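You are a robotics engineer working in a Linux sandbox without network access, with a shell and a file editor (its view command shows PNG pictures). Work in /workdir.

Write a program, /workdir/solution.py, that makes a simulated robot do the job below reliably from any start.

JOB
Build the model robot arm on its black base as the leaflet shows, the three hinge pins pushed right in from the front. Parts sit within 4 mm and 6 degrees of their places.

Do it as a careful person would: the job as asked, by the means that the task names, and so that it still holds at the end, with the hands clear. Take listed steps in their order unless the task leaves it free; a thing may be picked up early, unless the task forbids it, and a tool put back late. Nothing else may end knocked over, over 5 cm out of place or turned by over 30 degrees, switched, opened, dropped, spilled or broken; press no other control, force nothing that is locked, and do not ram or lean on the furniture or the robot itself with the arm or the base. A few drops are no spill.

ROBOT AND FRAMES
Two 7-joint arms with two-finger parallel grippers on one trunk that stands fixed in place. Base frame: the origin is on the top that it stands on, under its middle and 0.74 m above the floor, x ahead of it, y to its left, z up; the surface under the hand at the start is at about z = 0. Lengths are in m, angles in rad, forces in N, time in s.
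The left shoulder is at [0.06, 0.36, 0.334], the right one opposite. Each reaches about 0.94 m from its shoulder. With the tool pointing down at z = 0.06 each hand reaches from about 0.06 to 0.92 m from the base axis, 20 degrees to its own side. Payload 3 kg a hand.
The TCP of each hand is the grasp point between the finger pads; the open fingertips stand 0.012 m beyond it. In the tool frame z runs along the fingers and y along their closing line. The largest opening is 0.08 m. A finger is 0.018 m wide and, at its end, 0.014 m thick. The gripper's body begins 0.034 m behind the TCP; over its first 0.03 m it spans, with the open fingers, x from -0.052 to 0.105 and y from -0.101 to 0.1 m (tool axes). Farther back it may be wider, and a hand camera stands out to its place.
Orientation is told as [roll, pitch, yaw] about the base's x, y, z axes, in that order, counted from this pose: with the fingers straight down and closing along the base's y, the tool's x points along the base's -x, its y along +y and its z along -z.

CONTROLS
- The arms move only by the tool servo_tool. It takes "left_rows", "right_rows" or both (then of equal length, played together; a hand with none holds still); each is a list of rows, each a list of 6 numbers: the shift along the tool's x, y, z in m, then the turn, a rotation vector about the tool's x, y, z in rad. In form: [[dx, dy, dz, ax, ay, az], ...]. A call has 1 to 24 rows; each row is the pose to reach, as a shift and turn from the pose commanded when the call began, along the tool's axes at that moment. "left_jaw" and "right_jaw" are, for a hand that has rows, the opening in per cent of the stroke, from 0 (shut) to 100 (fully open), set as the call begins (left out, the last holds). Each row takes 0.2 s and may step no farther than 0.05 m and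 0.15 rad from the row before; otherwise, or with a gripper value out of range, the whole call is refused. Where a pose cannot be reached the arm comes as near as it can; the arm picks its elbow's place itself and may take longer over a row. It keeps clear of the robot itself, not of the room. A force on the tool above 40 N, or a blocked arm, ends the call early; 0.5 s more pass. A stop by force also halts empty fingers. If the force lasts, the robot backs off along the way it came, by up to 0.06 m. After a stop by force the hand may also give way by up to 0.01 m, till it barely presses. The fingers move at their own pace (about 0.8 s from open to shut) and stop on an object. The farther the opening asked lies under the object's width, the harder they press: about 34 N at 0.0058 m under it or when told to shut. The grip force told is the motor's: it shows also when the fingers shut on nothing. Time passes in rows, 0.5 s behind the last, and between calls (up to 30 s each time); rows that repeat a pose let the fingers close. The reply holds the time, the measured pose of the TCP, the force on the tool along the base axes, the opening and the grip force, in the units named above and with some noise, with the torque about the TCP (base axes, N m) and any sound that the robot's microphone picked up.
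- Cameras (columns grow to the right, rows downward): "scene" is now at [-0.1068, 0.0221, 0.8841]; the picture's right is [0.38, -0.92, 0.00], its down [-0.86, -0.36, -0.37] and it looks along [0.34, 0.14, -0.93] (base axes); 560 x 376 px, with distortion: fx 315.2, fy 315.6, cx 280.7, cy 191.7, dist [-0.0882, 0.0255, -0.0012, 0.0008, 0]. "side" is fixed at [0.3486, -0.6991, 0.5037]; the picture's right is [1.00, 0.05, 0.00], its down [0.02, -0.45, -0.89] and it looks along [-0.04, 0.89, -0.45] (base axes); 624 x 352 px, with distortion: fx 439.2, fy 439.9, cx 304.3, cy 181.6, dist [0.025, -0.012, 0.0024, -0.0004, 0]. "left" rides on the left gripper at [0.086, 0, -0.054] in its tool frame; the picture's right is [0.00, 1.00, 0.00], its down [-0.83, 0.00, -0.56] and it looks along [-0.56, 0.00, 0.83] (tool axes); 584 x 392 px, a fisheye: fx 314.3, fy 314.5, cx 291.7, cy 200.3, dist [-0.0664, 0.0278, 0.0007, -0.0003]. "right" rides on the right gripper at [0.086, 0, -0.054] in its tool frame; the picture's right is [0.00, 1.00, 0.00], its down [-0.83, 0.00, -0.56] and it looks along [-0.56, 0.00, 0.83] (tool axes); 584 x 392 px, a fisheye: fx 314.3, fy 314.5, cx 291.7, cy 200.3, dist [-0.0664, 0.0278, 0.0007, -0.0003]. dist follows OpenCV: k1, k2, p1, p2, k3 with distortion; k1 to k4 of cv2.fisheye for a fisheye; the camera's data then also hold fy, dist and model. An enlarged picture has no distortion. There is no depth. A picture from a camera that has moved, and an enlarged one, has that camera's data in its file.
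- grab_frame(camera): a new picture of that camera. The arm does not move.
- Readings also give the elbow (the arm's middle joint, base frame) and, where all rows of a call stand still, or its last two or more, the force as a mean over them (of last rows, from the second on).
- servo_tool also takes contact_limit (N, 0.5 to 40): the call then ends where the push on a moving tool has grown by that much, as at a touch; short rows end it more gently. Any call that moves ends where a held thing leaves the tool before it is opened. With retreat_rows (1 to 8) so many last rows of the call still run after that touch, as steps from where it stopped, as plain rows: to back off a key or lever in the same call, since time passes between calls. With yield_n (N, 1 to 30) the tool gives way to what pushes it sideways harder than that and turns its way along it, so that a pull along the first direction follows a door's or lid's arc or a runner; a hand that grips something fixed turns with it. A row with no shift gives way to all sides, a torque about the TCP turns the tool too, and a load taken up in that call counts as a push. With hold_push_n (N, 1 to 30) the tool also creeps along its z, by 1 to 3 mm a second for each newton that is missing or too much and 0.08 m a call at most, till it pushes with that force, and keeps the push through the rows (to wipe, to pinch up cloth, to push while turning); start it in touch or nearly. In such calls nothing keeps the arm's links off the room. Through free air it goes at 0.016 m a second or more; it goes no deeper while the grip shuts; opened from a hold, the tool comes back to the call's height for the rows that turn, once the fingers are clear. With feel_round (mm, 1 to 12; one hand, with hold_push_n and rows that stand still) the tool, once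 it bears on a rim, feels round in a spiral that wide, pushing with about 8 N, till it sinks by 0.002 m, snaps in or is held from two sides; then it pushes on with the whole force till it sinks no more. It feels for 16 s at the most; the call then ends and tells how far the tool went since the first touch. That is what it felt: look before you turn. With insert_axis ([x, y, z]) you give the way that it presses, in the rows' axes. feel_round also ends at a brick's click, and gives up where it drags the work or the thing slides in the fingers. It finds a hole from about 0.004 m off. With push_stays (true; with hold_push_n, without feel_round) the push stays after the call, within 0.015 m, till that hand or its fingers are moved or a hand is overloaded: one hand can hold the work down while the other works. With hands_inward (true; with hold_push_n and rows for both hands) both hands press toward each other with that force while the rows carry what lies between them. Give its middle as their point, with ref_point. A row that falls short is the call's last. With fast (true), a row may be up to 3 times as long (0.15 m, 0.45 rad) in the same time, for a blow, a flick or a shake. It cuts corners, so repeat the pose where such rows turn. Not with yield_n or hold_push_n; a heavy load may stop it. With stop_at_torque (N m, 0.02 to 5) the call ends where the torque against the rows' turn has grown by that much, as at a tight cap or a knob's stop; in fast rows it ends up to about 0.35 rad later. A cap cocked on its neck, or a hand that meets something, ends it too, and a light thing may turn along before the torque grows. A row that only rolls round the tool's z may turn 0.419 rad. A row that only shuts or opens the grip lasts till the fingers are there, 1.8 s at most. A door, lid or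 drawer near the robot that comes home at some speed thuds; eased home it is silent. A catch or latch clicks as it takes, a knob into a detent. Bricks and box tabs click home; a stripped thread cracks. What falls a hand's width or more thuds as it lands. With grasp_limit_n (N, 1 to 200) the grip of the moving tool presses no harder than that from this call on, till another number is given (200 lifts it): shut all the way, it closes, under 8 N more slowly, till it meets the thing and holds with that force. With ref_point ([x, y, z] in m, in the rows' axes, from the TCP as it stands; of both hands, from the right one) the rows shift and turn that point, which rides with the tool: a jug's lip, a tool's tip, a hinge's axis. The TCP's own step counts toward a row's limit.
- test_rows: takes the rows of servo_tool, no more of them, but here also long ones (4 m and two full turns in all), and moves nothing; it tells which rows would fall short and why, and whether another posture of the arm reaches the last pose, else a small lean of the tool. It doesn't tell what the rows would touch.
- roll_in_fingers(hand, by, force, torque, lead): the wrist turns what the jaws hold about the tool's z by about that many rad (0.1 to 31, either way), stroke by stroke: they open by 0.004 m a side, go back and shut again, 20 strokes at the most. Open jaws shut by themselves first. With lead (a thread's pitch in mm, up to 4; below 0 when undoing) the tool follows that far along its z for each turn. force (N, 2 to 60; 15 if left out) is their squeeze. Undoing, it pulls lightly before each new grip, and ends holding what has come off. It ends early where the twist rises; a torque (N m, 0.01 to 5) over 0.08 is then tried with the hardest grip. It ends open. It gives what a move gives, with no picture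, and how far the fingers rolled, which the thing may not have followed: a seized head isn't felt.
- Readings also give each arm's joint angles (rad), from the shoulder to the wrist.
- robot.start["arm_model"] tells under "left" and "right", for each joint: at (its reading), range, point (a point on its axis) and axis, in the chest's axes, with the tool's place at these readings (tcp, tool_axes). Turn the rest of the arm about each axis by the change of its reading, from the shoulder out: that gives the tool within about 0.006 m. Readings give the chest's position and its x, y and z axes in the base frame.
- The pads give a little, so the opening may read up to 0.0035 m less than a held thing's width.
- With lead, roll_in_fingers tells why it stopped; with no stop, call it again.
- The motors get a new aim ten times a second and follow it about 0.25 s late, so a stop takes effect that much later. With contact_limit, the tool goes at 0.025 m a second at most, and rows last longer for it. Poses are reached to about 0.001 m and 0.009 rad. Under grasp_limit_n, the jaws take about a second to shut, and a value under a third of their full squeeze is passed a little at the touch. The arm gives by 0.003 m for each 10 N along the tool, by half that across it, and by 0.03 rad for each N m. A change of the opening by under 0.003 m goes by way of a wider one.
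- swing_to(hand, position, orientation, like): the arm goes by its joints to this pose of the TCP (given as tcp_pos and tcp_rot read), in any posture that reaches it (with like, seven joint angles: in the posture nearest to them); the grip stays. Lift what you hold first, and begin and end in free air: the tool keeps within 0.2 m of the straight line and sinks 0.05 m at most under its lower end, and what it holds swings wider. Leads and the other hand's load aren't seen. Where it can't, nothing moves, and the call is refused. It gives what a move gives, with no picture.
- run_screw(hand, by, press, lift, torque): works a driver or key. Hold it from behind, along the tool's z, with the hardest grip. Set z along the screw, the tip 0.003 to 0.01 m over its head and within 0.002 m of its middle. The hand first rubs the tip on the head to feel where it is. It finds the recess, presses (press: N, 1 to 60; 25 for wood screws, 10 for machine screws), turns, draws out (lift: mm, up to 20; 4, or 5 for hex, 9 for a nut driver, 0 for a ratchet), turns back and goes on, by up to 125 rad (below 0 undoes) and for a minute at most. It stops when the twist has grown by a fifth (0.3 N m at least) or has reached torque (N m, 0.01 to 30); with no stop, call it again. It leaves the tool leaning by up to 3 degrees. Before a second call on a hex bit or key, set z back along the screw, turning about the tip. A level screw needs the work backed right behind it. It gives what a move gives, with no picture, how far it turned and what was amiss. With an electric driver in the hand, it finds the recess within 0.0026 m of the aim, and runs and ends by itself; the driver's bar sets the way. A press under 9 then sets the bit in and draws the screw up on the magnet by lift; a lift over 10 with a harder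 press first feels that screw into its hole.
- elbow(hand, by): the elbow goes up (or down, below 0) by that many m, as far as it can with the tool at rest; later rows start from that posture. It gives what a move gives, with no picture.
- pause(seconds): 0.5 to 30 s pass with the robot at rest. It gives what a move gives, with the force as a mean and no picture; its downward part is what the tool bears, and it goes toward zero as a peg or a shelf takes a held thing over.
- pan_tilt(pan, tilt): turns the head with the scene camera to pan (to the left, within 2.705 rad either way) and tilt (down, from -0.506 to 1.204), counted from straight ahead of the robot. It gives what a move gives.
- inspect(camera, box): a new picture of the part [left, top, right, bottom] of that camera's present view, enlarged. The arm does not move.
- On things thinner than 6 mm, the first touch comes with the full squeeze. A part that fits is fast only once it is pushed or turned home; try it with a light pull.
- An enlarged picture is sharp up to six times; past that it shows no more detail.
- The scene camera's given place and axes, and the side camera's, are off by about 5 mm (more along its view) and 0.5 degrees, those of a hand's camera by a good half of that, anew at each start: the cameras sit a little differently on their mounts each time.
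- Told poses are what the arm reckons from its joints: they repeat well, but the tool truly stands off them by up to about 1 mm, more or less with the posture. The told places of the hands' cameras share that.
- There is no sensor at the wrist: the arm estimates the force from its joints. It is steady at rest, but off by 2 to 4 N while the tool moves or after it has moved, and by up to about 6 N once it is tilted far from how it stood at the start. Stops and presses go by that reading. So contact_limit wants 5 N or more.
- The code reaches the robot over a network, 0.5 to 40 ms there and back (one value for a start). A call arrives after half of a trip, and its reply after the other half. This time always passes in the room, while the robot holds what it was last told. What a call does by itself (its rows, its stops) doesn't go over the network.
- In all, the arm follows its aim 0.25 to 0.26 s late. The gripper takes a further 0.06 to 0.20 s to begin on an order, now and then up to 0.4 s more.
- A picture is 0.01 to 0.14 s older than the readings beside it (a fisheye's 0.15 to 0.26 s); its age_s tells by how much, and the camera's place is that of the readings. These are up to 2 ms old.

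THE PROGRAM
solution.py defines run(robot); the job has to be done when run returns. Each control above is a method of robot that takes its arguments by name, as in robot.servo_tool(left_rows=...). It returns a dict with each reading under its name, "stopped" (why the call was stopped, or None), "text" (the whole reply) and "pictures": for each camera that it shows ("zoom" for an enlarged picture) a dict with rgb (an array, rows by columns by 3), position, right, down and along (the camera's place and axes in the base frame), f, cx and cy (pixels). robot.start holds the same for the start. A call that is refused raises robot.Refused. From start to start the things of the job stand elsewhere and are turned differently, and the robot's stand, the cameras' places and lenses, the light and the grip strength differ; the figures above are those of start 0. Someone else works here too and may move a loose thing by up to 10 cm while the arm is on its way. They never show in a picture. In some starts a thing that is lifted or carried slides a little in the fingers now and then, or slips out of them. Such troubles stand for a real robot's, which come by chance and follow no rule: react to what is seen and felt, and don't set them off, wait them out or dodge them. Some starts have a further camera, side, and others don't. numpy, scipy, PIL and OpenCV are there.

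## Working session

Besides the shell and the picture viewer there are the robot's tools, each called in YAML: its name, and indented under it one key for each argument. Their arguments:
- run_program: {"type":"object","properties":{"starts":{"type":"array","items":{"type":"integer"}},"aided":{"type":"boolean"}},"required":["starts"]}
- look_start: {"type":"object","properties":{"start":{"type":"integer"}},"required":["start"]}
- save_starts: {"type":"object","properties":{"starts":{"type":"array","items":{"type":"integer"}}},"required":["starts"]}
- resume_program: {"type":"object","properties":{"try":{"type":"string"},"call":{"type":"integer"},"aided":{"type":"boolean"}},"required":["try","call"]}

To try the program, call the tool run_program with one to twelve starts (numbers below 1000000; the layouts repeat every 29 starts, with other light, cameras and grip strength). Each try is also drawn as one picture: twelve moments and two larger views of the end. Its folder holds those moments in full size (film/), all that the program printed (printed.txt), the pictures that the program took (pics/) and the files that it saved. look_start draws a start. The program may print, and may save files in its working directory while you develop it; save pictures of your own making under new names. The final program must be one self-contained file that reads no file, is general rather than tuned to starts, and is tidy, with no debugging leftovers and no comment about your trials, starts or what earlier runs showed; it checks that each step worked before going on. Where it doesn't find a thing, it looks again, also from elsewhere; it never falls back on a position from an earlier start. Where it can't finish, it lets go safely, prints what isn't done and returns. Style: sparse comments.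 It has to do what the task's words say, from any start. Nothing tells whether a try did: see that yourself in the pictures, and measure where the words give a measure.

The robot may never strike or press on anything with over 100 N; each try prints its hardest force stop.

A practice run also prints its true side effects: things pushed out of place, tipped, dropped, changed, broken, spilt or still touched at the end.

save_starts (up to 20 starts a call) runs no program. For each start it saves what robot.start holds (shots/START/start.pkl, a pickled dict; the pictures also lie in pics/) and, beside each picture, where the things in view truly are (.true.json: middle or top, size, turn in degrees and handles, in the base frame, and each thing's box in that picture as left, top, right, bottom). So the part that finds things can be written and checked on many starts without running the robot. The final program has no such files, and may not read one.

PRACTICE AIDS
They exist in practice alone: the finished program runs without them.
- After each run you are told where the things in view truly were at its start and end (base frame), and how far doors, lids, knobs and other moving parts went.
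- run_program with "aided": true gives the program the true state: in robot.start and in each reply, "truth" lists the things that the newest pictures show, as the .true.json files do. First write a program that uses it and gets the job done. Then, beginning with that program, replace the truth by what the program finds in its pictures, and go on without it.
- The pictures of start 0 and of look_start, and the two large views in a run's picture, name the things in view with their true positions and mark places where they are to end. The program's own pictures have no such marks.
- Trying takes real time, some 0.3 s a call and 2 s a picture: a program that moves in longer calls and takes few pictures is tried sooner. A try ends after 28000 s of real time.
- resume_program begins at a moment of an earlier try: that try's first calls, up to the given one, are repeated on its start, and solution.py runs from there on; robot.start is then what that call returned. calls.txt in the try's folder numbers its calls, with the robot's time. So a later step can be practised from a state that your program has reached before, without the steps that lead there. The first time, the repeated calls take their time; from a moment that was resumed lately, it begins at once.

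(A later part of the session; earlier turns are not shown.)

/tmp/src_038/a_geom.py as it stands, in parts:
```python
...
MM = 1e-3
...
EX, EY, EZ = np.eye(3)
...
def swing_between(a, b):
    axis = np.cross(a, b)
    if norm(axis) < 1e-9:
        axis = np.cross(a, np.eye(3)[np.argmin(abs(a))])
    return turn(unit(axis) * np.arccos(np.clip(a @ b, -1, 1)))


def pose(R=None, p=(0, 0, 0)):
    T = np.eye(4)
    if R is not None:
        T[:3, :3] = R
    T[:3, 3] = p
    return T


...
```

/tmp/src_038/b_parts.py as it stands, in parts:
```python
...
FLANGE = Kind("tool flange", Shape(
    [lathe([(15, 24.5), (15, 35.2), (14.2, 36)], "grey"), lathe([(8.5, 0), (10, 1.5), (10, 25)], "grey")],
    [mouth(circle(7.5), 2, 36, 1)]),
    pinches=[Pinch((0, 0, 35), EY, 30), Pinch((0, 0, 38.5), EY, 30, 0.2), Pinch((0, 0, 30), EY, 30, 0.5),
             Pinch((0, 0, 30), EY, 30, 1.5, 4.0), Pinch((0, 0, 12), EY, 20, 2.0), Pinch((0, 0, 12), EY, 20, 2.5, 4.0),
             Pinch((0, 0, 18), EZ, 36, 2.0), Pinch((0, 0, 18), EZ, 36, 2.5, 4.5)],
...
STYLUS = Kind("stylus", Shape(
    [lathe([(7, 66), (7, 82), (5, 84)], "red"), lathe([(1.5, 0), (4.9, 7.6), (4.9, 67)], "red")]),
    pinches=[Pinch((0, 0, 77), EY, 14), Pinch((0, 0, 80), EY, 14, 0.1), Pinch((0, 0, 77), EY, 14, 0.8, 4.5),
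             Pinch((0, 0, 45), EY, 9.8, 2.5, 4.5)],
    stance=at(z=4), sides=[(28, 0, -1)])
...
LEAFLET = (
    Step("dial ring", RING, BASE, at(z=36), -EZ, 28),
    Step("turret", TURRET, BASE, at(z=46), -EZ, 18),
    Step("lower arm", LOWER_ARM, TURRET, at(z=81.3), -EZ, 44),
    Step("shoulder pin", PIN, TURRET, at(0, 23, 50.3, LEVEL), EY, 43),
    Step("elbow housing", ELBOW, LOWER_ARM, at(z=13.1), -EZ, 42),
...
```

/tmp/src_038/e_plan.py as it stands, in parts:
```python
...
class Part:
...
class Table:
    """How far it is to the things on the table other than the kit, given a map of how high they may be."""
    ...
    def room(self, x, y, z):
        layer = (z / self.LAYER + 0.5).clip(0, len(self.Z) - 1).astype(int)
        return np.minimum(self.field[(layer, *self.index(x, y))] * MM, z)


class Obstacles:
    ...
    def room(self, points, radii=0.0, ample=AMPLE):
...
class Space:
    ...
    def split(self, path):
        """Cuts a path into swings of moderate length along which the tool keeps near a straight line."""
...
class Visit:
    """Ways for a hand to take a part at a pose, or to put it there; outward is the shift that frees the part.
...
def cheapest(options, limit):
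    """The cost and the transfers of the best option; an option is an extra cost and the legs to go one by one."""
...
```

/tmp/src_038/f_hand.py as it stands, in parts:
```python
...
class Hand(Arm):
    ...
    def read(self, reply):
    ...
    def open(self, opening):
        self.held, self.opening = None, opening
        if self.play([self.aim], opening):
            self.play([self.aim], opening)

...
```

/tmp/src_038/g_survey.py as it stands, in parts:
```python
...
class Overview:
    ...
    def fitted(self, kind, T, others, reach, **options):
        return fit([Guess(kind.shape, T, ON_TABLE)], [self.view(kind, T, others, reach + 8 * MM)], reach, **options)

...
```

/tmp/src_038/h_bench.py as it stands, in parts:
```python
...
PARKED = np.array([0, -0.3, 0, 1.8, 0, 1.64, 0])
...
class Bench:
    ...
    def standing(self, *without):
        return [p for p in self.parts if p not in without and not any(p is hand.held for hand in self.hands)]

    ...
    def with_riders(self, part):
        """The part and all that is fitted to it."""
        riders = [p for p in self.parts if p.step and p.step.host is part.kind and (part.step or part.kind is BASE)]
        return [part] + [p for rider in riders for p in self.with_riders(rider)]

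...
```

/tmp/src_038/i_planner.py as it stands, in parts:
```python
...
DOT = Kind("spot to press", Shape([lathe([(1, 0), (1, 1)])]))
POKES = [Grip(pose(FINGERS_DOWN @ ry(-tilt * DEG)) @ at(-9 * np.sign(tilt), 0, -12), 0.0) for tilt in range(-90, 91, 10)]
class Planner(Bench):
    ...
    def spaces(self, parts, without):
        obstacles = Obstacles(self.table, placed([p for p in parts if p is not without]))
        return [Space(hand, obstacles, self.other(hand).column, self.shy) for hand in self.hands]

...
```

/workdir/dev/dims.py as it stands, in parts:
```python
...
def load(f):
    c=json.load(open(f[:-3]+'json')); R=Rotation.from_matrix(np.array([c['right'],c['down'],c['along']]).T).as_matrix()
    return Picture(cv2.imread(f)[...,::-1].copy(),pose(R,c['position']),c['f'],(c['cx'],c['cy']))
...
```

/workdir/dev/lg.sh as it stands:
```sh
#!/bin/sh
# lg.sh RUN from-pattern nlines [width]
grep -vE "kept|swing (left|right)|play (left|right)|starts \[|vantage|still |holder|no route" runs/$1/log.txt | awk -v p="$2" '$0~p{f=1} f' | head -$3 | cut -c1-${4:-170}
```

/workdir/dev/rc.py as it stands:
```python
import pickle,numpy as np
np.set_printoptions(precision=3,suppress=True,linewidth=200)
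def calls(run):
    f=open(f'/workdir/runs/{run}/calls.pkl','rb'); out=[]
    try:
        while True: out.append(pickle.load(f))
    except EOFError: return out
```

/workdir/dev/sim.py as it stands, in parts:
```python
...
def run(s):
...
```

```bash
cd /workdir && cat src/e_plan.py
```

```text
# ---------------------------------------------------------------- free space

AMPLE, SHY = 40 * MM, 12 * MM
UP, DOWN_TO_TABLE = 40 * MM * EZ, 25 * MM * EZ
ON_TABLE, PROPPED = spread([10, 10, 1.0], [0.3, 0.3, 10]), spread(8, 20)


class Part:
    def __init__(self, kind, T, step=None, prior=ON_TABLE):
        self.kind, self.T, self.step, self.prior = kind, T, step, prior
        self.due, self.outward, self.examined = None, UP, len(kind.twins) == 1
        self.moves = self.presses = 0

    @property
    def middle(self):
        return apply(self.T, self.kind.shape.middle)

    @property
    def corners(self):
        return apply(self.T, self.kind.shape.corners)

    def same(self, kind, T):
        shift, angle = gap(self.T, kind.nearest(T, self.T))
        return kind is self.kind and shift < 10 * MM and angle < 20 * DEG


class Table:
    """How far it is to the things on the table other than the kit, given a map of how high they may be."""
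    CELL, LAYER = 4 * MM, 8 * MM
    X, Y, Z = np.arange(-0.24, 1.0, CELL), np.arange(-1.0, 1.16, CELL), np.arange(0, 0.62, LAYER)
    CELLS = np.stack(np.meshgrid(X, Y, [0.0], indexing="ij"), -1)[:, :, 0]
    LEVELS = np.array([0, 16, 40, 70, 100, 140, 180, 225, 275, 370, 480, 1500]) * MM

    def __init__(self, height):
        self.field = np.full((len(self.Z), *height.shape), 255, np.uint8)
        for floor, level in zip(self.LEVELS, self.LEVELS[1:]):
            away = cv2.distanceTransform((height <= floor).astype(np.uint8), cv2.DIST_L2, 5).clip(0, 1000) * self.CELL
            for k in np.flatnonzero(self.Z < level + 0.13):
                if k == 0 or self.Z[k] > level:
                    layer = (np.hypot(away, max(self.Z[k] - level, 0)) / MM).clip(0, 255).astype(np.uint8)
                np.minimum(self.field[k], layer, out=self.field[k])

    @classmethod
    def index(cls, x, y):
        return tuple(((v - axis[0]) / cls.CELL + 0.5).clip(0, len(axis) - 1).astype(int)
                     for v, axis in ((x, cls.X), (y, cls.Y)))

    def floor(self, places):
        return self.field[(0, *self.index(*places.T[:2]))] * MM

    def room(self, x, y, z):
        layer = (z / self.LAYER + 0.5).clip(0, len(self.Z) - 1).astype(int)
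        return np.minimum(self.field[(layer, *self.index(x, y))] * MM, z)


class Obstacles:
    """The table and solids; each solid is taken as a box whose upright edges may be rounded."""

    def __init__(self, table, placed):
        self.table, placed = table, placed + MAST_FOOT * bool(table)
        self.axes = np.reshape([T[:3, :3] for _, T in placed], (-1, 3, 3))
        self.middles = np.reshape([apply(T, solid.middle) for solid, T in placed], (-1, 3))
        self.halves = np.reshape([solid.half for solid, _ in placed], (-1, 3))
        self.roundings = [solid.rounding for solid, _ in placed]
        self.extents = np.einsum("nij,nj->ni", abs(self.axes), self.halves)

    def room(self, points, radii=0.0, ample=AMPLE):
        xyz = np.ascontiguousarray(points.reshape(-1, 3).T)
        reach = ample + np.max(radii)
        room = self.table.room(*xyz) if self.table else np.full(xyz.shape[1], reach)
        lows, highs = self.middles - self.extents - reach, self.middles + self.extents + reach
        for k in np.flatnonzero(((lows < xyz.max(1)) & (highs > xyz.min(1))).all(1)):
            i = np.flatnonzero((xyz[2] < highs[k, 2]) & (xyz[1] > lows[k, 1]) & (xyz[1] < highs[k, 1])
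                               & (xyz[0] > lows[k, 0]) & (xyz[0] < highs[k, 0]))
            if len(i):
                u, v, w = abs(self.axes[k].T @ (xyz[:, i] - self.middles[k, :, None])) - self.halves[k, :, None]
                r = self.roundings[k]
                room[i] = np.minimum(room[i], past_corner(past_corner(u + r, v + r) - r, w))
        return np.minimum(room.reshape(points.shape[:-1]) - radii, ample)


def past_corner(u, v):
    far = np.maximum(u, v)
    return np.where(np.minimum(u, v) > 0, np.sqrt(u * u + v * v), far)


def placed(parts):
    return [(solid, part.T) for part in parts for solid in part.kind.shape.solids]


def between_balls(points, radii, others, other_radii):
    points, others = points.astype(np.float32), others.astype(np.float32)
    square = dot(points, points)[..., None, :] - 2 * others @ points.swapaxes(-1, -2) + dot(others, others)[..., None]
    return (np.sqrt(np.maximum(square, 0)) - other_radii[:, None].astype(np.float32)).min(-2) - radii


def moved_balls(T, balls):
    return np.c_[apply(T, balls[:, :3]), balls[:, 3]]


def load_balls(shape, T):
    """Balls that cover a shape at T."""
    balls = []
    for solid in shape.solids:
        counts = np.ceil(solid.half / (11 * MM)).astype(int)
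        cell = solid.half / counts
        for index in np.ndindex(*counts):
            balls.append([*(solid.middle - solid.half + (2 * np.array(index) + 1) * cell), 0.85 * norm(cell)])
    return moved_balls(T, np.array(balls))


class Space:
    """What one arm has to keep clear of: obstacles, the rest of the robot, and itself."""
    LEVERS = np.array([0.75, 0.75, 0.5, 0.55, 0.25, 0.28, 0.14])

    def __init__(self, arm, obstacles, robot_balls, shy=SHY):
        self.arm, self.obstacles, self.shy = arm, obstacles, shy
        self.others = np.vstack([robot_balls, (np.array(MAST[8:]) - [0, 0, 0, 8]) * MM])

    def room(self, q, gear, touching=False):
        """Clearance of each ball of the arm and of the gear on its tool; touching gear may near the obstacles."""
        arm, n = self.arm, len(self.arm.radii)
        (points, radii), owner = arm.balls(q, gear), np.r_[arm.owner, [7] * len(gear)]
        room = np.full(points.shape[:2], AMPLE)
        span = slice(5, n if touching else None)
        room[:, span] = self.obstacles.room(points[:, span], radii[span])
        own = between_balls(points, radii, self.others[:, :3], self.others[:, 3])
        low = owner >= 4
        own[:, low] = np.minimum(own[:, low], between_balls(points[:, low], radii[low], arm.foot[:, :3], arm.foot[:, 3]))
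        for moving, fixed in (((owner == 4) & (np.arange(len(owner)) > 21), owner <= 1),
                              (owner >= 5, owner <= 2), (owner == 7, (owner == 3) | (np.arange(len(owner)) == 20))):
            gaps = between_balls(points[:, moving], radii[moving], points[:, fixed], radii[fixed])
            own[:, moving] = np.minimum(own[:, moving], gaps)
        return np.minimum(room, own - self.shy)

    def route(self, start, goal, gear, margin, lane, known=()):
        """Postures to swing through, or None; the tool strays by lane at most, and known postures are tried first."""
        ends = np.array([start, goal])
        tight, (here, there) = self.room(ends, gear) - 2 * MM, self.arm.frames(ends)[:, 6, :3, 3]
        line = np.linspace(here, there, 12)

        def length(a, b):
            return norm((a - b) * self.LEVERS, axis=-1)

        def free(q):
            ramp = 0.1 * np.maximum(length(q[:, None], ends) - 0.02, 0)
            need = np.minimum((tight + ramp[..., None]).min(1), margin)
            off = self.arm.frames(q)[:, 6:, :3, 3] - line
            return (self.room(q, gear) >= need).all(1) & (norm(off, axis=2).min(1) < lane)

        def farthest(a, b):
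            q = np.linspace(a, b, int(length(a, b) / 0.012) + 2)
            ok = free(q[::4])
            ok = free(q) if ok.all() else free(q[:4 * ok.argmin() + 1])
            return b if ok.all() else q[max(ok.argmin() - 3, 0)]

        def grow(tree, q):
            chain = tree[length(np.array([c[-1] for c in tree]), q).argmin()]
            end = farthest(chain[-1], q)
            if end is q or length(end, chain[-1]) > 0.02:
                tree.append(chain := chain + [end])
            return chain

        def vias():
            yield from [goal, *known]
            rng = np.random.default_rng(int(margin / MM))
            for sigma in np.repeat([0.15, 0.25, 0.4, 0.6, 0.9, 1.2], 2):
                share = rng.uniform(-0.1, 1.1, (60, 1))
                q = start + share * (goal - start) + rng.normal(0, sigma, (60, 7))
                if lane < np.inf:
                    q = self.arm.pulled(q, here + share * (there - here) + lane * rng.normal(0.3 * EZ, 0.35, (60, 3)))
                q = np.clip(q, self.arm.low + 0.1, self.arm.high - 0.1)
                q[:, 1] = q[:, 1].clip(-0.8, 1.1)
                q = q[free(q)]
                yield from q[np.argsort(length(q, start) + length(q, goal))[:12]]

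        trees = [[start]], [[goal]]
        for via, side in ((via, side) for via in vias() for side in (0, 1)):
            one = grow(trees[side], via)
            two = grow(trees[1 - side], one[-1])
            if one[-1] is two[-1]:
                rest, path = (one + two[-2::-1])[::1 - 2 * side], [start]
                while len(rest) > 1:
                    rest = rest[next(k for k in range(len(rest))[::-1] if k == 1 or farthest(rest[0], rest[k]) is rest[k]):]
                    path.append(rest[0])
                return self.split(path)
        return None

    def split(self, path):
        """Cuts a path into swings of moderate length along which the tool keeps near a straight line."""
        out = []
        for a, b in zip(path, path[1:]):
            p = self.arm.frames(np.linspace(a, b, 17))[:, 6, :3, 3]
            astray = norm(p - np.linspace(p[0], p[-1], 17), axis=1).max()
            if astray > 0.14 or p[:, 2].min() < min(p[0, 2], p[-1, 2]) - 0.03 or abs(b - a).max() > 2.2:
                out += self.split([a, (a + b) / 2, b])
            else:
                out.append(b)
        return out


# ---------------------------------------------------------------- grips and reaches

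PAD_MIDDLE = 3.5 * MM
PAD = np.array([(x, 0, z) for x in np.linspace(-8, 8, 17) for z in np.linspace(-4, 11, 9)]) * MM
SKEWS = np.array([0, -12, 12, -24, 24, -34, 34, -46, 46, -56, 56]) * DEG
SKEWABLE = {TURRET: 5, ELBOW: 5, WRIST: 7, FOREARM: 7, LOWER_ARM: 7, MOTOR: 5, FLANGE: 5, PIN: 11, STYLUS: 11}
EASY = np.array([0, 0.1, 0, 2.0, 0, 1.05, -0.785])


def shortfall(value, enough):
    return np.maximum(1 - value / enough, 0) ** 2


class Grip:
    """The tool's pose in a part's frame."""

    def __init__(self, T, width, cost=0.0):
        self.T, self.width, self.cost = T, width, cost


@functools.cache
def grips_of(kind):
    grips, known = [], np.zeros((1, 4, 4))
    for pinch in kind.pinches:
        found = []
        for angle in np.arange(0, 360, 5 if kind.round else 10) * DEG:
            z = turn(pinch.axis * angle) @ (EX if pinch.axis[2] else EZ)
            for y in (pinch.axis, -pinch.axis):
                T = pose(np.c_[np.cross(y, z), y, z], pinch.middle - (PAD_MIDDLE + pinch.shallow) * z)
                if (kind.shape.distance(apply(T, both_fingers(FINGER_SKIN, pinch.width + 2 * MM))).min() > 0.5 * MM
                        and kind.shape.distance(apply(T, HAND_SKIN)).min() > 5 * MM):
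                    found.append((T, (kind.shape.distance(apply(T, both_fingers(PAD, pinch.width))) < 0.4 * MM).mean()))
        best = max((touch for _, touch in found), default=0)
        for T, touch in found:
            if touch > 0.7 * best and abs(known - T).max((1, 2)).min() > 1e-4:
                grips.append(Grip(T, pinch.width, pinch.cost + 0.5 * (1 - touch / best)))
                known = np.vstack([known, kind.turns @ T])
    return grips


def skewed(tools, skew):
    """Tool poses turned about the upright through their pads."""
    tools, pads = tools.copy(), tools[..., :3, 3] + PAD_MIDDLE * tools[..., :3, 2]
    tools[..., :3, :3] = rz(skew) @ tools[..., :3, :3]
    tools[..., :3, 3] = pads - PAD_MIDDLE * tools[..., :3, 2]
    return tools


def span(width, skew):
    """How far apart the pads stand on a part that lies askew between them."""
    return width / np.cos(skew) + 20 * MM * np.tan(abs(skew))


def skew_cost(skew, width):
    """A thin shaft turns into line between the pads from farther off than a thick part."""
    return np.where((abs(skew) > 40 * DEG) & (width > 12 * MM), np.inf, (skew != 0) * 1.5 + 3 * abs(skew))


def lean_cost(poses):
    lean = np.arccos(np.clip(-poses[..., 2, 2], -1, 1))
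    return np.where(lean < 101 * DEG, 0.35 * (lean / (45 * DEG)) ** 2, np.inf)


def posture_cost(arm, q):
    away = (q * arm.signs - EASY) * [0.1, 0.15, 0.2, 0.1, 0.15, 0.12, 0.1]
    return dot(away, away) + shortfall(arm.slack(q), 0.35)


def straight(A, B, step=20 * MM):
    shift, angle = gap(A, B)
    n = max(1, int(np.ceil(max(shift / step, angle / 0.1))))
    return [blend(A, B, (k + 1) / n) for k in range(n)]


def through(poses, step):
    return [poses[0]] + [T for A, B in zip(poses, poses[1:]) for T in straight(A, B, step)]


class Reach:
    """A swing to the start of a trail of postures, then straight moves through before, T and after."""

    def __init__(self, before, T, after, opening, skew, trails, costs):
        self.before, self.T, self.after, self.opening, self.skew = before, T, after, opening, skew
        self.trails, self.costs, self.cost, self.trail = trails, costs, costs.min(), trails[costs.argmin()]


def squeeze_cost(room):
    """The cost of the room (poses, points) left round the fingers and round the hand's body."""
    fingers, body = room
    cost = 0.6 * shortfall(fingers, 6 * MM) + 2 * shortfall(body, 18 * MM)
    return np.where((fingers > MM) & (body > 4 * MM), cost, np.inf)


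class Visit:
    """Ways for a hand to take a part at a pose, or to put it there; outward is the shift that frees the part.

    costs holds an estimate for each grip and each turn of the part; improve makes a grip's best one firmer."""

    def __init__(self, space, part, outward, taking, grips=None, askew=False):
        self.space, self.obstacles, self.part, self.outward, self.taking = space, space.obstacles, part, outward, taking
        self.grips = grips or grips_of(part.kind)
        self.own = np.array([grip.cost for grip in self.grips])
        self.tools = part.kind.alike(part.T) @ np.array([grip.T for grip in self.grips])[:, None]
        self.itself = Obstacles(None, placed([part]))
        askew = askew and not (part.kind.round and (abs(part.T[2, 2]) > 0.5 or part.corners[:, 2].min() > 3 * MM))
        skews = SKEWS[:SKEWABLE.get(part.kind, 1) if askew else 1]
        self.skews = np.repeat(skews, self.tools.shape[1])
        self.tools = np.concatenate([skewed(self.tools, skew) for skew in skews], 1)
        self.extra = skew_cost(self.skews, np.array([[grip.width] for grip in self.grips]))
        for T in space.arm.shunned:
            off = self.tools - T
            self.extra = self.extra + 1.5 * np.exp(-(off[..., :3, :3] ** 2).sum((2, 3)) / 0.4 - (off[..., 3] ** 2).sum(2) / 0.002)
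        self.costs = lean_cost(self.tools) + 0.4 + self.extra
        self.least, self.stage, self.reaches = self.costs.min(1), np.zeros(len(self.grips), int), {}

    def squeeze(self, poses, points, fingers):
        room = self.obstacles.room(carried(poses, points), ample=18 * MM)
        return squeeze_cost((room[:, :fingers].min(1), room[:, fingers:].min(1)))

    def arm_cost(self, q, gear):
        arm, room = self.space.arm, self.space.room(q, gear, True).min(1)
        return (posture_cost(arm, q) + np.where(room > 0, 1.5 * shortfall(room, 30 * MM), np.inf)
                + 2 * shortfall(arm.nimbleness(q), 0.09))

    def improve(self, g, most):
        """Works on grip g if it has not passed stage most yet; tells whether it did."""
        grip, costs, arm = self.grips[g], self.costs[g], self.space.arm
        live, k = np.flatnonzero(np.isfinite(costs)), costs.argmin()
        if self.stage[g] > most or (g, k) in self.reaches:
            return False
        if self.stage[g] == 0:
            costs[live] += self.squeeze(self.tools[g, live], hand_corners(grip.width + 7 * MM), 2 * len(FINGER_CORNERS))
        elif self.stage[g] == 1:
            q, index = arm.solve(self.tools[g, live], 20 if len(live) > 2 else 48)
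            least = np.full(len(live), np.inf)
            if len(q):
                np.minimum.at(least, index, self.arm_cost(q, hand_balls(grip.width, arm.side)))
            costs[live] += least - 0.45
        else:
            reach = self.reaches[g, k] = self.reach(self.tools[g, k], grip, self.skews[k])
            costs[k] = reach.cost - 0.4 + self.extra[g, k] if reach else np.inf
        self.least[g], self.stage[g] = costs.min(), min(self.stage[g] + 1, 2)
        return True

    def hand_cost(self, poses, width, empty):
        """The cost of passing through these poses with the fingers that far apart."""
        poses, skin = np.array(through(poses, 13 * MM)), hand_skin(width)
        if empty and self.itself.room(carried(poses, skin), ample=2 * MM).min() < 1.5 * MM:
            return np.inf
        return self.squeeze(poses, skin, 2 * len(FINGER_SKIN)).max()

    def loaded_path(self, T, grip):
        """The way from T out into free air with the part in the hand, and its cost."""
        free = shifted(T, self.outward)
        cost, best = self.hand_cost([T, free], grip.width, False), (np.inf, None)
        load = load_balls(self.part.kind.shape, free @ inv(grip.T))
        hand = moved_balls(free, hand_balls(grip.width, 1))
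        back = -T[:3, 2]
        for k, way in enumerate((unit(self.outward), back, EZ, unit(back * [1, 1, 0.1])) if cost < np.inf else ()):
            shifts = np.linspace(0, 40 * MM, 4)[:, None, None] * way
            room = self.obstacles.room(load[:, :3] + shifts, load[:, 3]).min(1)
            end = min(room[-1], self.obstacles.room(hand[:, :3] + shifts[-1], hand[:, 3]).min())
            extra = 0.05 * k + 0.6 * shortfall(end, 25 * MM)
            if room.min() > min(room[0] - MM, 5 * MM) and cost + extra < best[0] - 0.05:
                away = shifted(free, shifts[-1, 0])
                total = max(cost, self.hand_cost([free, away], grip.width, False)) + extra
                best = min(best, (total, [free, away]), key=lambda b: b[0])
        return best

    def empty_path(self, T, width):
        """The way from T out into free air with open fingers, their opening, and its cost."""
        best = (np.inf, None, None)
        for k, way in enumerate((-T[:3, 2], unit(self.outward), EZ)):
            for spare, extra in ((9, 0), (6, 0.1), (3.5, 0.35)):
                if extra + 0.2 * k < best[0] - 0.1:
                    opening, away = min(width + 2 * spare * MM, STROKE), shifted(T, 75 * MM * way)
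                    total = self.hand_cost([T, away], opening, True) + extra + 0.2 * k
                    best = min(best, (total, [away], opening), key=lambda b: b[0])
        return best

    def reach(self, T, grip, skew):
        if skew:
            swept = apply(T @ inv(grip.T), self.part.kind.shape.points[::10])
            if self.obstacles.room(np.c_[swept[:, :2], np.maximum(swept[:, 2], 8 * MM)]).min() < 3 * MM:
                return None
        first, loaded = self.loaded_path(T, grip)
        second, empty, opening = self.empty_path(T, span(grip.width, skew)) if loaded else (np.inf, None, None)
        if not empty:
            return None
        before, after = (empty, loaded) if self.taking else (loaded[::-1], empty)
        arm, gear = self.space.arm, hand_balls(opening, self.space.arm.side)
        q = arm.solve(before[0])[0]
        costs = self.arm_cost(q, gear) if len(q) else np.array([np.inf])
        if costs.min() == np.inf:
            return None
        trails, ok = arm.follow(q[np.argsort(costs)[:min(14, np.isfinite(costs).sum())]],
                                through(before + [T] + after, 30 * MM))
        if not ok.any():
            return None
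        costs = self.arm_cost(trails[ok].reshape(-1, 7), gear).reshape(ok.sum(), -1).max(1)
        costs += max(first, second) + 0.3 * min(first, second) + lean_cost(T)
        return Reach(before, T, after, opening, skew, trails[ok], costs) if costs.min() < np.inf else None


class Slide(Visit):
    """Ways for a hand to take a part and to slide it over the table to a goal."""

    def __init__(self, space, part, goal):
        super().__init__(space, part, UP, True)
        self.change = goal @ inv(part.T)

    def loaded_path(self, T, grip):
        end = self.change @ T
        poses = [end, shifted(end, -75 * MM * end[:3, 2])]
        return self.hand_cost([T, *poses], grip.width + 30 * MM, False), poses


class Transfer:
    """One grip for the visits of a leg: to take a part, to put it somewhere, or both."""

    def __init__(self, leg, g):
        self.hand, self.grip, self.part, self.goal = leg[0].space.arm, leg[0].grips[g], leg[0].part, leg[-1].part
        take, put = self.take, self.put = [v.reaches[g, v.costs[g].argmin()] for v in (leg[0], leg[-1])]
        if len(leg) > 1:
            costs = take.costs[:, None] + put.costs + 0.06 * abs(take.trails[:, None, -1] - put.trails[:, 0]).sum(2)
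            i, k = np.unravel_index(costs.argmin(), costs.shape)
            take.trail, put.trail = take.trails[i], put.trails[k]
        else:
            put.trail = put.trails[np.argmin(put.costs + 0.06 * abs(put.trails[:, 0] - self.hand.q).sum(1))]


def cheapest(options, limit):
    """The cost and the transfers of the best option; an option is an extra cost and the legs to go one by one."""

    def totals(leg):
        return leg[0].own + sum(visit.least for visit in leg)

    def total(n):
        return options[n][0] + sum(totals(leg).min() for leg in options[n][1])

    queue = sorted((total(n), n) for n in range(len(options)))
    while queue and queue[0][0] < limit:
        cost, n = queue[0]
        chosen = [(leg, totals(leg).argmin()) for leg in options[n][1]]
        if total(n) <= cost and not any(visit.improve(g, stage) for stage in range(3)
                                        for leg, g in chosen[::-1] for visit in leg[::-1]):
            return total(n), [Transfer(leg, g) for leg, g in chosen]
        heapq.heapreplace(queue, (total(n), n))
    return np.inf, None
```

```bash
cd /workdir && export OMP_NUM_THREADS=1 OPENBLAS_NUM_THREADS=1; cat > dev/endstate.py <<'EOF'
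"""planner in the end state of a run"""
exec(open('/workdir/dev/sim.py').read().split("if __name__")[0])
exec(open('/workdir/dev/rc.py').read())
def endstate(run, cls=None):
    d=calls(run)[0][2]; s=int(run.split('start')[1])%29
    d0=pickle.load(open(f'/workdir/shots/{s}/start.pkl','rb')); d=dict(d,pictures=d0['pictures'])
    class R: start=d
    j=(cls or Job)(R)
    for h in j.hands: h.q=PARKED.copy()
    j.table=Table(pickle.load(open(f'/workdir/runs/{run}/map.pkl','rb'))[0])
    steps={st.title:st for st in LEAFLET}
    j.parts=[Part(NAMES[n],T,steps.get(t)) for n,t,T in pickle.load(open(f'/workdir/runs/{run}/end.pkl','rb'))]
    return j
EOF
cat > /tmp/t1.py <<'EOF'
exec(open('/workdir/dev/endstate.py').read())
j=endstate('038_start63'); step=LEAFLET[9]
part, way = j.fitted(step), j.way(step)
outer = next((p for p in j.with_riders(part)[::-1] if j.way(p.step) @ way > 0.9)); print(outer.kind.name)
heel = outer.T[:3, 3] + way * (((outer.corners - outer.T[:3, 3]) @ way).min() - 3 * MM)
spot = Part(DOT, pose(swing_between(EZ, -way), heel)); print(heel)
for parts in (j.standing(), [p for p in j.standing() if p.kind not in (FLANGE,STYLUS)]):
  for space in j.spaces(parts,None):
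    v=Visit(space, spot, -10 * MM * way, False, POKES)
    c,tr=cheapest([(0,[(v,)])],19); print(space.arm.name,c,tr and tr[0].put.T[:3,2], np.round(v.least,1))
print(j.table.room(*(heel-way*np.arange(0,.2,.02)[:,None]).T))
EOF
timeout 200 python /tmp/t1.py; cat > /tmp/t2.py <<'EOF'
exec(open('/workdir/dev/endstate.py').read())
def note(*a): print(*a)
j=endstate('038_start59')
for p in j.parts:
    if not p.step: print(p.kind.name,p.middle,p.T[:3,2])
EOF
timeout 100 python /tmp/t2.py; dev/lg.sh 038_start59 "INJECT drop axis" 22
```

```text
wrist housing
[0.505 0.165 0.194]
left 1.1923315381464734 [ 0.119  0.487 -0.865] [inf inf inf inf inf inf inf 1.3 1.6 1.9 1.6 1.3 inf inf inf inf inf inf 1.2]
right 1.2219031020133113 [ 0.119  0.487 -0.865] [inf inf inf inf inf inf inf 1.3 1.6 1.9 1.6 1.3 inf inf inf inf inf inf 1.2]
left 1.1923315381464734 [ 0.119  0.487 -0.865] [inf inf inf inf inf inf inf 1.3 1.6 1.9 1.6 1.3 inf inf inf inf inf inf 1.2]
right 1.2219031020133113 [ 0.119  0.487 -0.865] [inf inf inf inf inf inf inf 1.3 1.6 1.9 1.6 1.3 inf inf inf inf inf inf 1.2]
[0.034 0.016 0.012 0.    0.    0.    0.    0.    0.    0.   ]
base [ 0.324 -0.006  0.032] [-0.     0.005  1.   ]
parts rack [ 0.406 -0.305  0.018] [ 0.    -0.004  1.   ]
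pin rest [ 0.303 -0.19   0.008] [-0.001  0.     1.   ]
forearm [0.158 0.042 0.017] [-0.003 -0.005  1.   ]
wrist housing [ 0.219 -0.312  0.018] [-0.002  0.001  1.   ]
hinge pin [ 0.3   -0.192  0.014] [-0.996 -0.088 -0.004]
axis motor [ 0.254 -0.407  0.02 ] [-0.     0.003  1.   ]
axis motor [0.268 0.105 0.02 ] [0.001 0.004 1.   ]
tool flange [ 0.4   -0.117  0.019] [-0.001 -0.002  1.   ]
stylus [ 0.418 -0.424  0.045] [-0.006 -0.009  1.   ]
axis motor [ 0.254 -0.406  0.022] [0.003 0.044 0.999]
101/16.1 INJECT drop axis motor [ 0.48 -0.42  0.13]
101/16.1 MISHAP dropped on purpose
106/17.0   gone stylus
106/17.0   found stylus right 0 0.868 [ 0.42 -0.42  0.04] -81.151
113/18.3   propped axis motor 388 [(0.86, 91, array([270., 106.,  14.])), (0.59, 105, array([ 256., -409.,   17.])), (0.69, 179, array([ 254., -407.,    9.])), (0.65, 135
113/18.3 survey 5 8 lacking []
115/18.4   plan base motor 12.000 inf 0
118/18.4   plan base motor 4.000 inf 0
122/18.5   plan base motor -4.000 inf 0
126/18.6   plan base motor -10.000 inf 0
129/18.6   plan stylus 12.000 -0.355 1
130/18.6   plan base motor 12.000 inf 0
134/18.7   plan base motor 4.000 inf 0
138/18.8   plan base motor -4.000 inf 0
142/18.8   plan base motor -10.000 inf 0
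161/19.2 MISHAP no way to fit the base motor
165/19.8 survey 6 1 lacking []
166/19.9   plan base motor 12.000 inf 0
170/19.9   plan base motor 4.000 inf 0
174/20.0   plan base motor -4.000 inf 0
178/20.1   plan base motor -10.000 inf 0
197/20.4 MISHAP no way to fit the base motor
```

```bash
cd /workdir && cat src/h_bench.py
```

```text
# ---------------------------------------------------------------- moving about the bench

PARKED = np.array([0, -0.3, 0, 1.8, 0, 1.64, 0])
HAND_CAMERA, OTHER_CAMERA, SCENE_CAMERA = spread(0.4, 0.08), spread(1.5, 0.2), spread(6, 0.5)
LANES = [(22, 0.11), (22, 0.17), (15, 0.17), (15, 0.26)]
LOOKOUTS = ((0.24, 0.6, 0.62), (0.2, -0.15, 0.5), (0.42, 0.2, 0.55), (0.1, 0.15, 0.5), (0.42, -0.35, 0.55),
            (0.05, 0.7, 0.55), (0.05, -0.6, 0.55))


class Bench:
    """The robot, what is known of the things round it, and safe ways to move and to look."""

    def __init__(self, robot):
        self.robot = robot
        self.hands = [Hand(robot, name) for name in ("left", "right")]
        self.scene = Camera(robot, "scene")
        self.parts, self.refuted, self.surveyed = [], [], False
        x, y = Table.CELLS[..., 0], Table.CELLS[..., 1]
        self.table = Table(np.where(x > 0.4, 0.27, 0.1))

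    def other(self, hand):
        return self.hands[hand is self.hands[0]]

    def standing(self, *without):
        return [p for p in self.parts if p not in without and not any(p is hand.held for hand in self.hands)]

    @property
    def base(self):
        return next(p for p in self.parts if p.kind is BASE)

    def with_riders(self, part):
        """The part and all that is fitted to it."""
        riders = [p for p in self.parts if p.step and p.step.host is part.kind and (part.step or part.kind is BASE)]
        return [part] + [p for rider in riders for p in self.with_riders(rider)]

    def shift(self, part, T):
        change = T @ inv(part.T)
        for p in self.with_riders(part):
            p.T = change @ p.T

    def space(self, hand, *reserved):
        other = self.other(hand)
        return Space(hand, Obstacles(self.table, placed(self.standing())),
                     np.vstack([other.filled(other.q, other.gear), *reserved]))

    def swings(self, hand, goal):
        """Tries to bring the arm to a posture, a load by a low and direct way; tells whether it got there."""
        space, ways = self.space(hand), LANES * bool(hand.held) + [(margin, np.inf) for margin in (22, 14, 7, 3)]
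        for margin, lane in ways if abs(goal - hand.q).max() > 0.02 else ():
            try:
                for q in space.route(hand.q, goal, hand.gear, margin * MM, lane, hand.wake) or ():
                    hand.swing(q)
            except self.robot.Refused as refusal:
                note("refused", refusal, hand.name, hand.q.round(3).tolist(), q.round(3).tolist(), self.other(hand).q.round(3).tolist(), hand.held and (hand.held.kind.name, hand.grip.T.round(4).tolist()))  # dev
                space.shy += 8 * MM
            if hand.stands_at(goal):
                break
        hand.stands_at(goal) or note("no route", hand.name, hand.q.round(3).tolist(), goal.round(3).tolist(), self.other(hand).q.round(3).tolist())  # dev
        return hand.stands_at(goal)

    def travel(self, hand, goal):
        if not self.swings(hand, goal):
            self.make_room(hand, hand.filled(np.linspace(hand.q, goal, 8), hand.gear, 40 * MM))
            if not self.swings(hand, goal):
                raise Mishap(f"no way for the {hand.name} arm")

    def park(self, hand, reserved):
        """Brings the arm up to where it leaves most room to the reserved balls; tells whether it could."""
        q = np.array([hand.q] + [PARKED + [angle, lean, 0, bend, 0, 0, 0] for angle in np.arange(-1.8, 1.9, 0.2)
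                                 for lean, bend in ((-0.3, -0.3), (0, 0), (0.55, -0.55))])
        gaps = between_balls(*hand.balls(q, hand.gear), reserved[:, :3], reserved[:, 3])
        costs = 5 * shortfall(gaps[:, 10:].min(1), 60 * MM) + 2 * shortfall(gaps[:, 2:10], 45 * MM).sum(1)
        costs[1:] += 0.3 + 8 * shortfall(self.space(hand).room(q[1:], hand.gear).min(1), 20 * MM)
        costs[0] += np.inf if hand.T[2, 3] < 0.42 else 0
        return any(self.swings(hand, q[k]) for k in np.argsort(costs + 0.15 * abs(q - hand.q).sum(1))[:3])

    def make_room(self, hand, reserved):
        """Parks the other arm, and this one before it if it shuts the other in."""
        other = self.other(hand)
        if not self.park(other, reserved) and not hand.way_out:
            self.park(hand, other.filled(other.q, other.gear))
            self.park(other, reserved)

    def hiders(self, *without):
        return ([(p.kind.shape, p.T) for p in self.parts if p not in without]
                + [(hand_shape(h.grip.width if h.held else h.width), h.T) for h in self.hands])

    def view(self, camera, points, parts, prior=HAND_CAMERA, border=8 * MM):
        picture = camera.zoom(points, border)
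        return View(picture, in_the_way(self.hiders(*parts), picture.eye, points), prior)

    def vantages(self, hand, middle, dislike, reserved):
        """Postures for a look at middle, the best first; dislike rates the camera's place."""
        space, other = self.space(hand, *reserved), self.other(hand)
        blockers = np.vstack([other.filled(other.q, other.gear[:0], 0.0), hand.column, np.array(MAST) * MM])
        options, found = [], []
        for e in np.arange(8, 90, 16) * DEG:
            for a in np.linspace(0, 2 * np.pi, int(20 * np.cos(e)) + 2)[1:]:
                way = rz(a) @ ry(-e) @ EX
                sight = middle + np.outer(np.linspace(0.04, 0.22, 10), way)
                if between_balls(sight, 0, blockers[:, :3], blockers[:, 3]).min() > 0 and self.table.room(*sight.T).min() > 5 * MM:
                    cost = dislike(sight[-1])
                    options += [(cost, sight[-1]), (cost + 0.25, middle + 0.31 * way)]
        for n, (cost, eye) in enumerate(sorted(options, key=lambda option: option[0])):
            while found and found[0][0] < cost + 0.3:
                yield heapq.heappop(found)
            extra, q = aimed(space, eye, middle)
            if q is not None:
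                heapq.heappush(found, (cost + extra, n, hand, eye, q))
        yield from sorted(found)

    def observer(self, hands, middle, dislike, reserved=()):
        """Brings one of the hands to a good place for a look at middle; gives that hand, if one got there."""
        options, missed = [self.vantages(hand, middle, dislike, reserved) for hand in hands if not hand.held], []
        for cost, _, hand, eye, q in heapq.merge(*options, key=lambda option: option[0]):
            if len(missed) < 4 and all(h is not hand or norm(eye - e) > 0.16 for h, e in missed):
                note("  vantage", hand.name, cost)  # dev
                if self.swings(hand, q):
                    hand.open(STROKE)
                    return hand
                missed.append((hand, eye))
        return None

    def cameras(self, parts):
        """The hands' cameras that have the parts in view as they stand."""
        points = np.vstack([part.corners for part in parts])
        return [hand.camera for hand in self.hands if hand.held is parts[0]
                or hand.camera.shows(points).mean() > 0.6 and norm(hand.camera.eye - points.mean(0)) < 0.42]

    def planned_view(self, eye, points, parts):
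        middle = points.mean(0)
        size = norm(points - middle, axis=1).max() / norm(middle - eye)
        picture = Picture(np.zeros((580, 580, 0)), pose(swing_between(EZ, unit(middle - eye)), eye), 280 / size, (290, 290))
        return View(picture, in_the_way(self.hiders(*parts), eye, points), OTHER_CAMERA)

    def sight(self, camera, low, high):
        balls, solids = [np.array(MAST[:-7]) * MM], []
        for hand in self.hands:
            own = hand.camera is camera
            balls.append(hand.filled(hand.q, hand.gear[:0 if own else None], 0.0))
            solids += [apply(hand.T, solid.corners) for solid in hand_shape(hand.width).solids if own]
        return Overview(camera, camera.overview(low, high), np.vstack(balls), solids)

    def sights(self):
        """Overviews of the table, one after another, from more and more places."""
        for hand in self.hands:
            self.travel(hand, PARKED)
        self.scene.turn(0.2, 1.17)
        yield self.sight(self.scene, (-0.08, -0.7), (0.88, 0.92))
        for x, y, z in LOOKOUTS:
            hand = self.hands[y < 0.1]
            eye = np.array([x + 0.04, y, z])
            self.make_room(hand, np.array([[*eye, 0.18]]))
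            q = aimed(self.space(hand), eye, np.array([x, y, 0]))[1]
            if q is not None and self.swings(hand, q):
                hand.rest()
                yield self.sight(hand.camera, (max(x - 0.4, -0.1), y - 0.4), (x + 0.4, y + 0.4))

    def lacking(self, kinds=KIT):
        return [kind for kind in kinds if sum(p.kind is kind for p in self.parts) < kind.count]

    def search(self, sights, least, kinds=KIT):
        """Adds the lacking parts that the sights show, the surest first."""
        hope = 0.86
        leads = {(kind, sight, fallen): (hope - 0.06 * fallen, None, None)
                 for kind in kinds for sight in sights for fallen in range(min(len(kind.stances), 2))}
        while lacking := self.lacking(kinds):
            kind, sight, fallen = key = max((key for key in leads if key[0] in lacking), key=lambda key: leads[key][0])
            belief, T, known = leads[key]
            if belief < least:
                return
            if known != len(self.parts):
                belief, T = sight.find(kind, self.parts, fallen, self.refuted)
                leads[key] = belief - 0.06 * fallen, T, len(self.parts)
                continue
            note("  found", kind.name, sight.camera.name, fallen, belief, apply(T, kind.shape.middle), heading(T) / DEG)  # dev
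            self.parts.append(Part(kind, T))
            leads.update({(k, s, 0): (hope, None, None) for k, _ in kind.slots for s in sights})

    def search_propped(self, sights, kind):
        """Adds a part that has come to rest on or against something, if the sights together bear it out."""
        taken, tried, found = Obstacles(None, placed(self.parts)), [], []

        def likely(T, overlap=12 * MM):
            return (self.table.floor(apply(T, kind.shape.middle)) > 0 and not any(p.same(kind, T) for p in self.refuted)
                    and taken.room(apply(T, kind.shape.points[::25])).min() > -overlap)

        def refined(T):
            showing = [sight for sight in sights if sight.picture.shows(Part(kind, T).middle[None]).all()]
            return showing and freely(kind, T, [sight.view(kind, T, self.parts, 25 * MM) for sight in showing], 9 * MM)

        def merit(guess):
            return (guess.score() - 0.45) * guess.seen

        leads = sorted(((agree - 0.012 * rank, T, sight) for sight in sights
                        for patch in sight.leads(kind, range(len(kind.stances)), sight.evidence(kind, self.parts))
                        for rank, (agree, T) in enumerate(patch) if agree > 0.2 and likely(T)), key=lambda lead: -lead[0])
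        quick = [fit([Guess(kind.shape, T, PROPPED)], [sight.view(kind, T, self.parts, 20 * MM)], 6 * MM, 120, 6 * MM)
                 for _, T, sight in leads[:200]]
        for guess in sorted(quick, key=lambda guess: -guess.score()):
            if len(found) < 10 and likely(guess.T) and not any(p.same(kind, guess.T) for p in tried):
                tried.append(Part(kind, guess.T))
                found += filter(None, [refined(guess.T)])
        for _ in range(2):
            found += filter(None, [refined(guess.T) for guess in sorted(found, key=merit)[-2:]])
        best = max((guess for guess in found if likely(guess.T, 4 * MM)), key=merit, default=None)
        note("  propped", kind.name, len(leads), [(round(g.score(), 2), g.seen, (apply(g.T, kind.shape.middle) * 1e3).round()) for g in found], best and (best.score(), apply(best.T, kind.shape.middle), best.T[:3, 2]))  # dev
        if best and best.score() > 0.5:
            self.parts.append(Part(kind, best.T, prior=PROPPED))

    def first_survey(self):
        for hand in self.hands:
            hand.move(shifted(hand.aim, np.clip(0.45 - hand.T[2, 3], 0, 0.15) * EZ), step=40 * MM)
        self.parts, more = [], self.sights()
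        sights = [next(more)]
        self.table = Table(heights(sights, [], 0.1))
        sights += itertools.islice(more, 2)
        self.search(sights, 0.65, [BASE])
        if self.lacking([BASE]):
            sights += more
            self.search(sights, 0.6, [BASE])
        if self.lacking([BASE]):
            raise Mishap("the base is not to be seen")
        base = self.parts[0]
        self.table = Table(heights(sights, [base], 0.1))
        self.calibrate(base)
        for sight in sights:
            sight.realign()
        self.match_up(sights[:1], 14 * MM)
        self.search(sights, 0.72)
        self.match_up(sights, 5 * MM)
        self.complete(sights, more)
        self.table, self.surveyed = Table(heights(sights, self.parts, 0.06)), True
        keep_survey(self, sights)  # dev

    def match_up(self, sights, reach):
        """Fits all parts in all sights together, which also tells how the scene camera sits."""
        guesses = [Guess(p.kind.shape, p.T, spread(0.3, 0.1) if p.kind is BASE else ON_TABLE) for p in self.parts]
        views = [View(s.picture, prior=SCENE_CAMERA if s.camera is self.scene else OTHER_CAMERA) for s in sights]
        fit(guesses, views, reach, 250)
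        note("matched", [round(g.score(), 2) for g in guesses], [twist_to(v.start, v.picture.T, v.about) * 1e3 for v in views])  # dev
        for part, guess in zip(self.parts, guesses):
            part.T = guess.T
        self.scene.fix = inv(self.scene.told) @ views[0].picture.T @ inv(views[0].start) @ self.scene.told @ self.scene.fix
        sights[0].realign()

    def complete(self, sights, more):
        """Looks from more places while parts are lacking, and at last takes less sure sightings too."""
        while self.lacking((BASE, *PARTS)) and (sight := next(more, None)):
            self.forget_moved(sight)
            sights.append(sight)
            self.search([sight], 0.72)
        self.search(sights, 0.58)
        for kind in self.lacking(PARTS):
            self.search_propped(sights, kind)
        if self.lacking((BASE, *PARTS)):
            self.refuted = []

    def forget_moved(self, sight):
        """Drops the loose parts that are no longer there, and follows the model if it has been shifted."""
        for part in [p for p in self.standing() if p.kind in (BASE, *PARTS) and not p.step]:
            if sight.misses(part, self.standing(part)):
                note("  gone", part.kind.name)  # dev
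                if len(model := self.with_riders(part)) == 1:
                    self.parts.remove(part)
                elif (found := sight.find(BASE, self.standing(*model), False, []))[0] > 0.55:
                    self.shift(part, found[1])

    def survey(self):
        """Finds out what has moved, and where to."""
        more = self.sights()
        sights = [next(more)]
        for holder in [p for p in self.parts if p.kind.slots]:
            belief, T = sights[0].find(holder.kind, self.standing(holder), False, [])
            note("  holder", holder.kind.name, belief, belief and twist_to(holder.T, holder.kind.nearest(T, holder.T), holder.middle) * 1e3)  # dev
            holder.T = T if belief > 0.7 else holder.T
        self.forget_moved(sights[0])
        self.search(sights, 0.72, (BASE, *PARTS))
        self.complete(sights, more)
        keep_survey(self, sights)  # dev

    def calibrate(self, base):
        """Finds how the hands' cameras sit on their mounts, from views of the base all round."""
        sightings = []
        for hand in self.hands:
            self.make_room(hand, np.array([[*base.middle + h * EZ, 0.15] for h in (0.2, 0.35, 0.5)]))
            space, used = self.space(hand), []
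            tools = [pose(rz(yaw) @ ry(-tilt) @ FINGERS_DOWN) for yaw in np.arange(24) * np.pi / 12 for tilt in (-0.5, -0.1, 0.4)]
            tools = np.array([shifted(T, base.middle - apply(T @ MOUNT, 0.2 * EZ)) for T in tools])
            q, index = hand.solve(tools, 16)
            usable = space.room(q, hand.gear).min(1) > 20 * MM
            q, R = q[usable], tools[index[usable], :3, :3]
            for _ in range(4 if len(q) else 0):
                novelty = np.min([norm(R - S, axis=(1, 2)) for S in used] + [np.full(len(q), 2.0)], axis=0)
                k = np.argmin(posture_cost(hand, q) + 0.04 * abs(q - hand.q).sum(1) - novelty)
                used.append(R[k])
                if not self.swings(hand, q[k]):
                    continue
                hand.rest()
                view = self.view(hand.camera, base.corners, [base], FIXED)
                guess = fit([Guess(BASE.shape, base.T, spread(15, 4), base.middle)], [view], 20 * MM)
                note("calib", hand.name, guess.score(), guess.seen, twist_to(base.T, guess.T, base.middle) * 1e3)  # dev
                keep("calib", [guess], [view], hand=hand.T)  # dev
                if guess.score() > 0.6:
                    sightings.append((hand.camera, view.start, guess))
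        cameras = [hand.camera for hand in self.hands]
        info, pull = block_diag(spread([50, 50, 0.5], [0.05, 0.05, 20]), *[spread(4, 0.4)] * 2), np.zeros(18)
        for camera, T, guess in sightings:
            to_world = lever(base.middle - T[:3, 3]) @ np.kron(np.eye(2), T[:3, :3])
            J = np.hstack([np.eye(6)] + [-to_world * (camera is c) for c in cameras])
            weight = inv(inv(guess.info + spread(50, 20)) + inv(spread(0.4, 0.08)))
            info += J.T @ weight @ J
            pull += J.T @ weight @ twist_to(base.T, guess.T, base.middle)
        move, *fixes = np.linalg.solve(info, pull).reshape(3, 6)
        note("calibrated", move * 1e3, np.array(fixes) * 1e3, "sd", np.sqrt(np.diag(inv(info))) * 1e3)  # dev
        base.T = twisted(base.T, move, base.middle)
        for camera, fix in zip(cameras, fixes):
            camera.fix = camera.fix @ pose(turn(fix[3:]), fix[:3])


def aimed(space, eye, target):
    """The cost of the best posture that points the hand's camera from eye at target, and that posture."""
    hand, R = space.arm, swing_between(EZ, unit(target - eye))
    q = hand.solve([pose(R @ rz(roll), eye) @ inv(MOUNT) for roll in np.arange(12) * np.pi / 6], 12)[0]
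    if not len(q):
        return np.inf, None
    room = space.room(q, hand.gear)
    outer = room[:, 10:].min(1)
    costs = posture_cost(hand, q) + 0.05 * abs(q - hand.q).sum(1) + 2 * shortfall(outer, AMPLE)
    costs[(outer < 15 * MM) | (room.min(1) < 0)] = np.inf
    return (costs.min(), q[costs.argmin()]) if costs.min() < np.inf else (np.inf, None)


def in_the_way(hiders, eye, points):
    """Those of the hiders that come near the sight lines from eye to the points."""
    middle = points.mean(0)
    ray, size, near = middle - eye, norm(points - middle, axis=1).max(), []
    for shape, T in hiders:
        centre = apply(T, shape.middle) - eye
        if norm(centre - np.clip(centre @ ray / (ray @ ray), 0, 1) * ray) < shape.radius + size + 10 * MM:
            near.append((shape, T))
    return near
```

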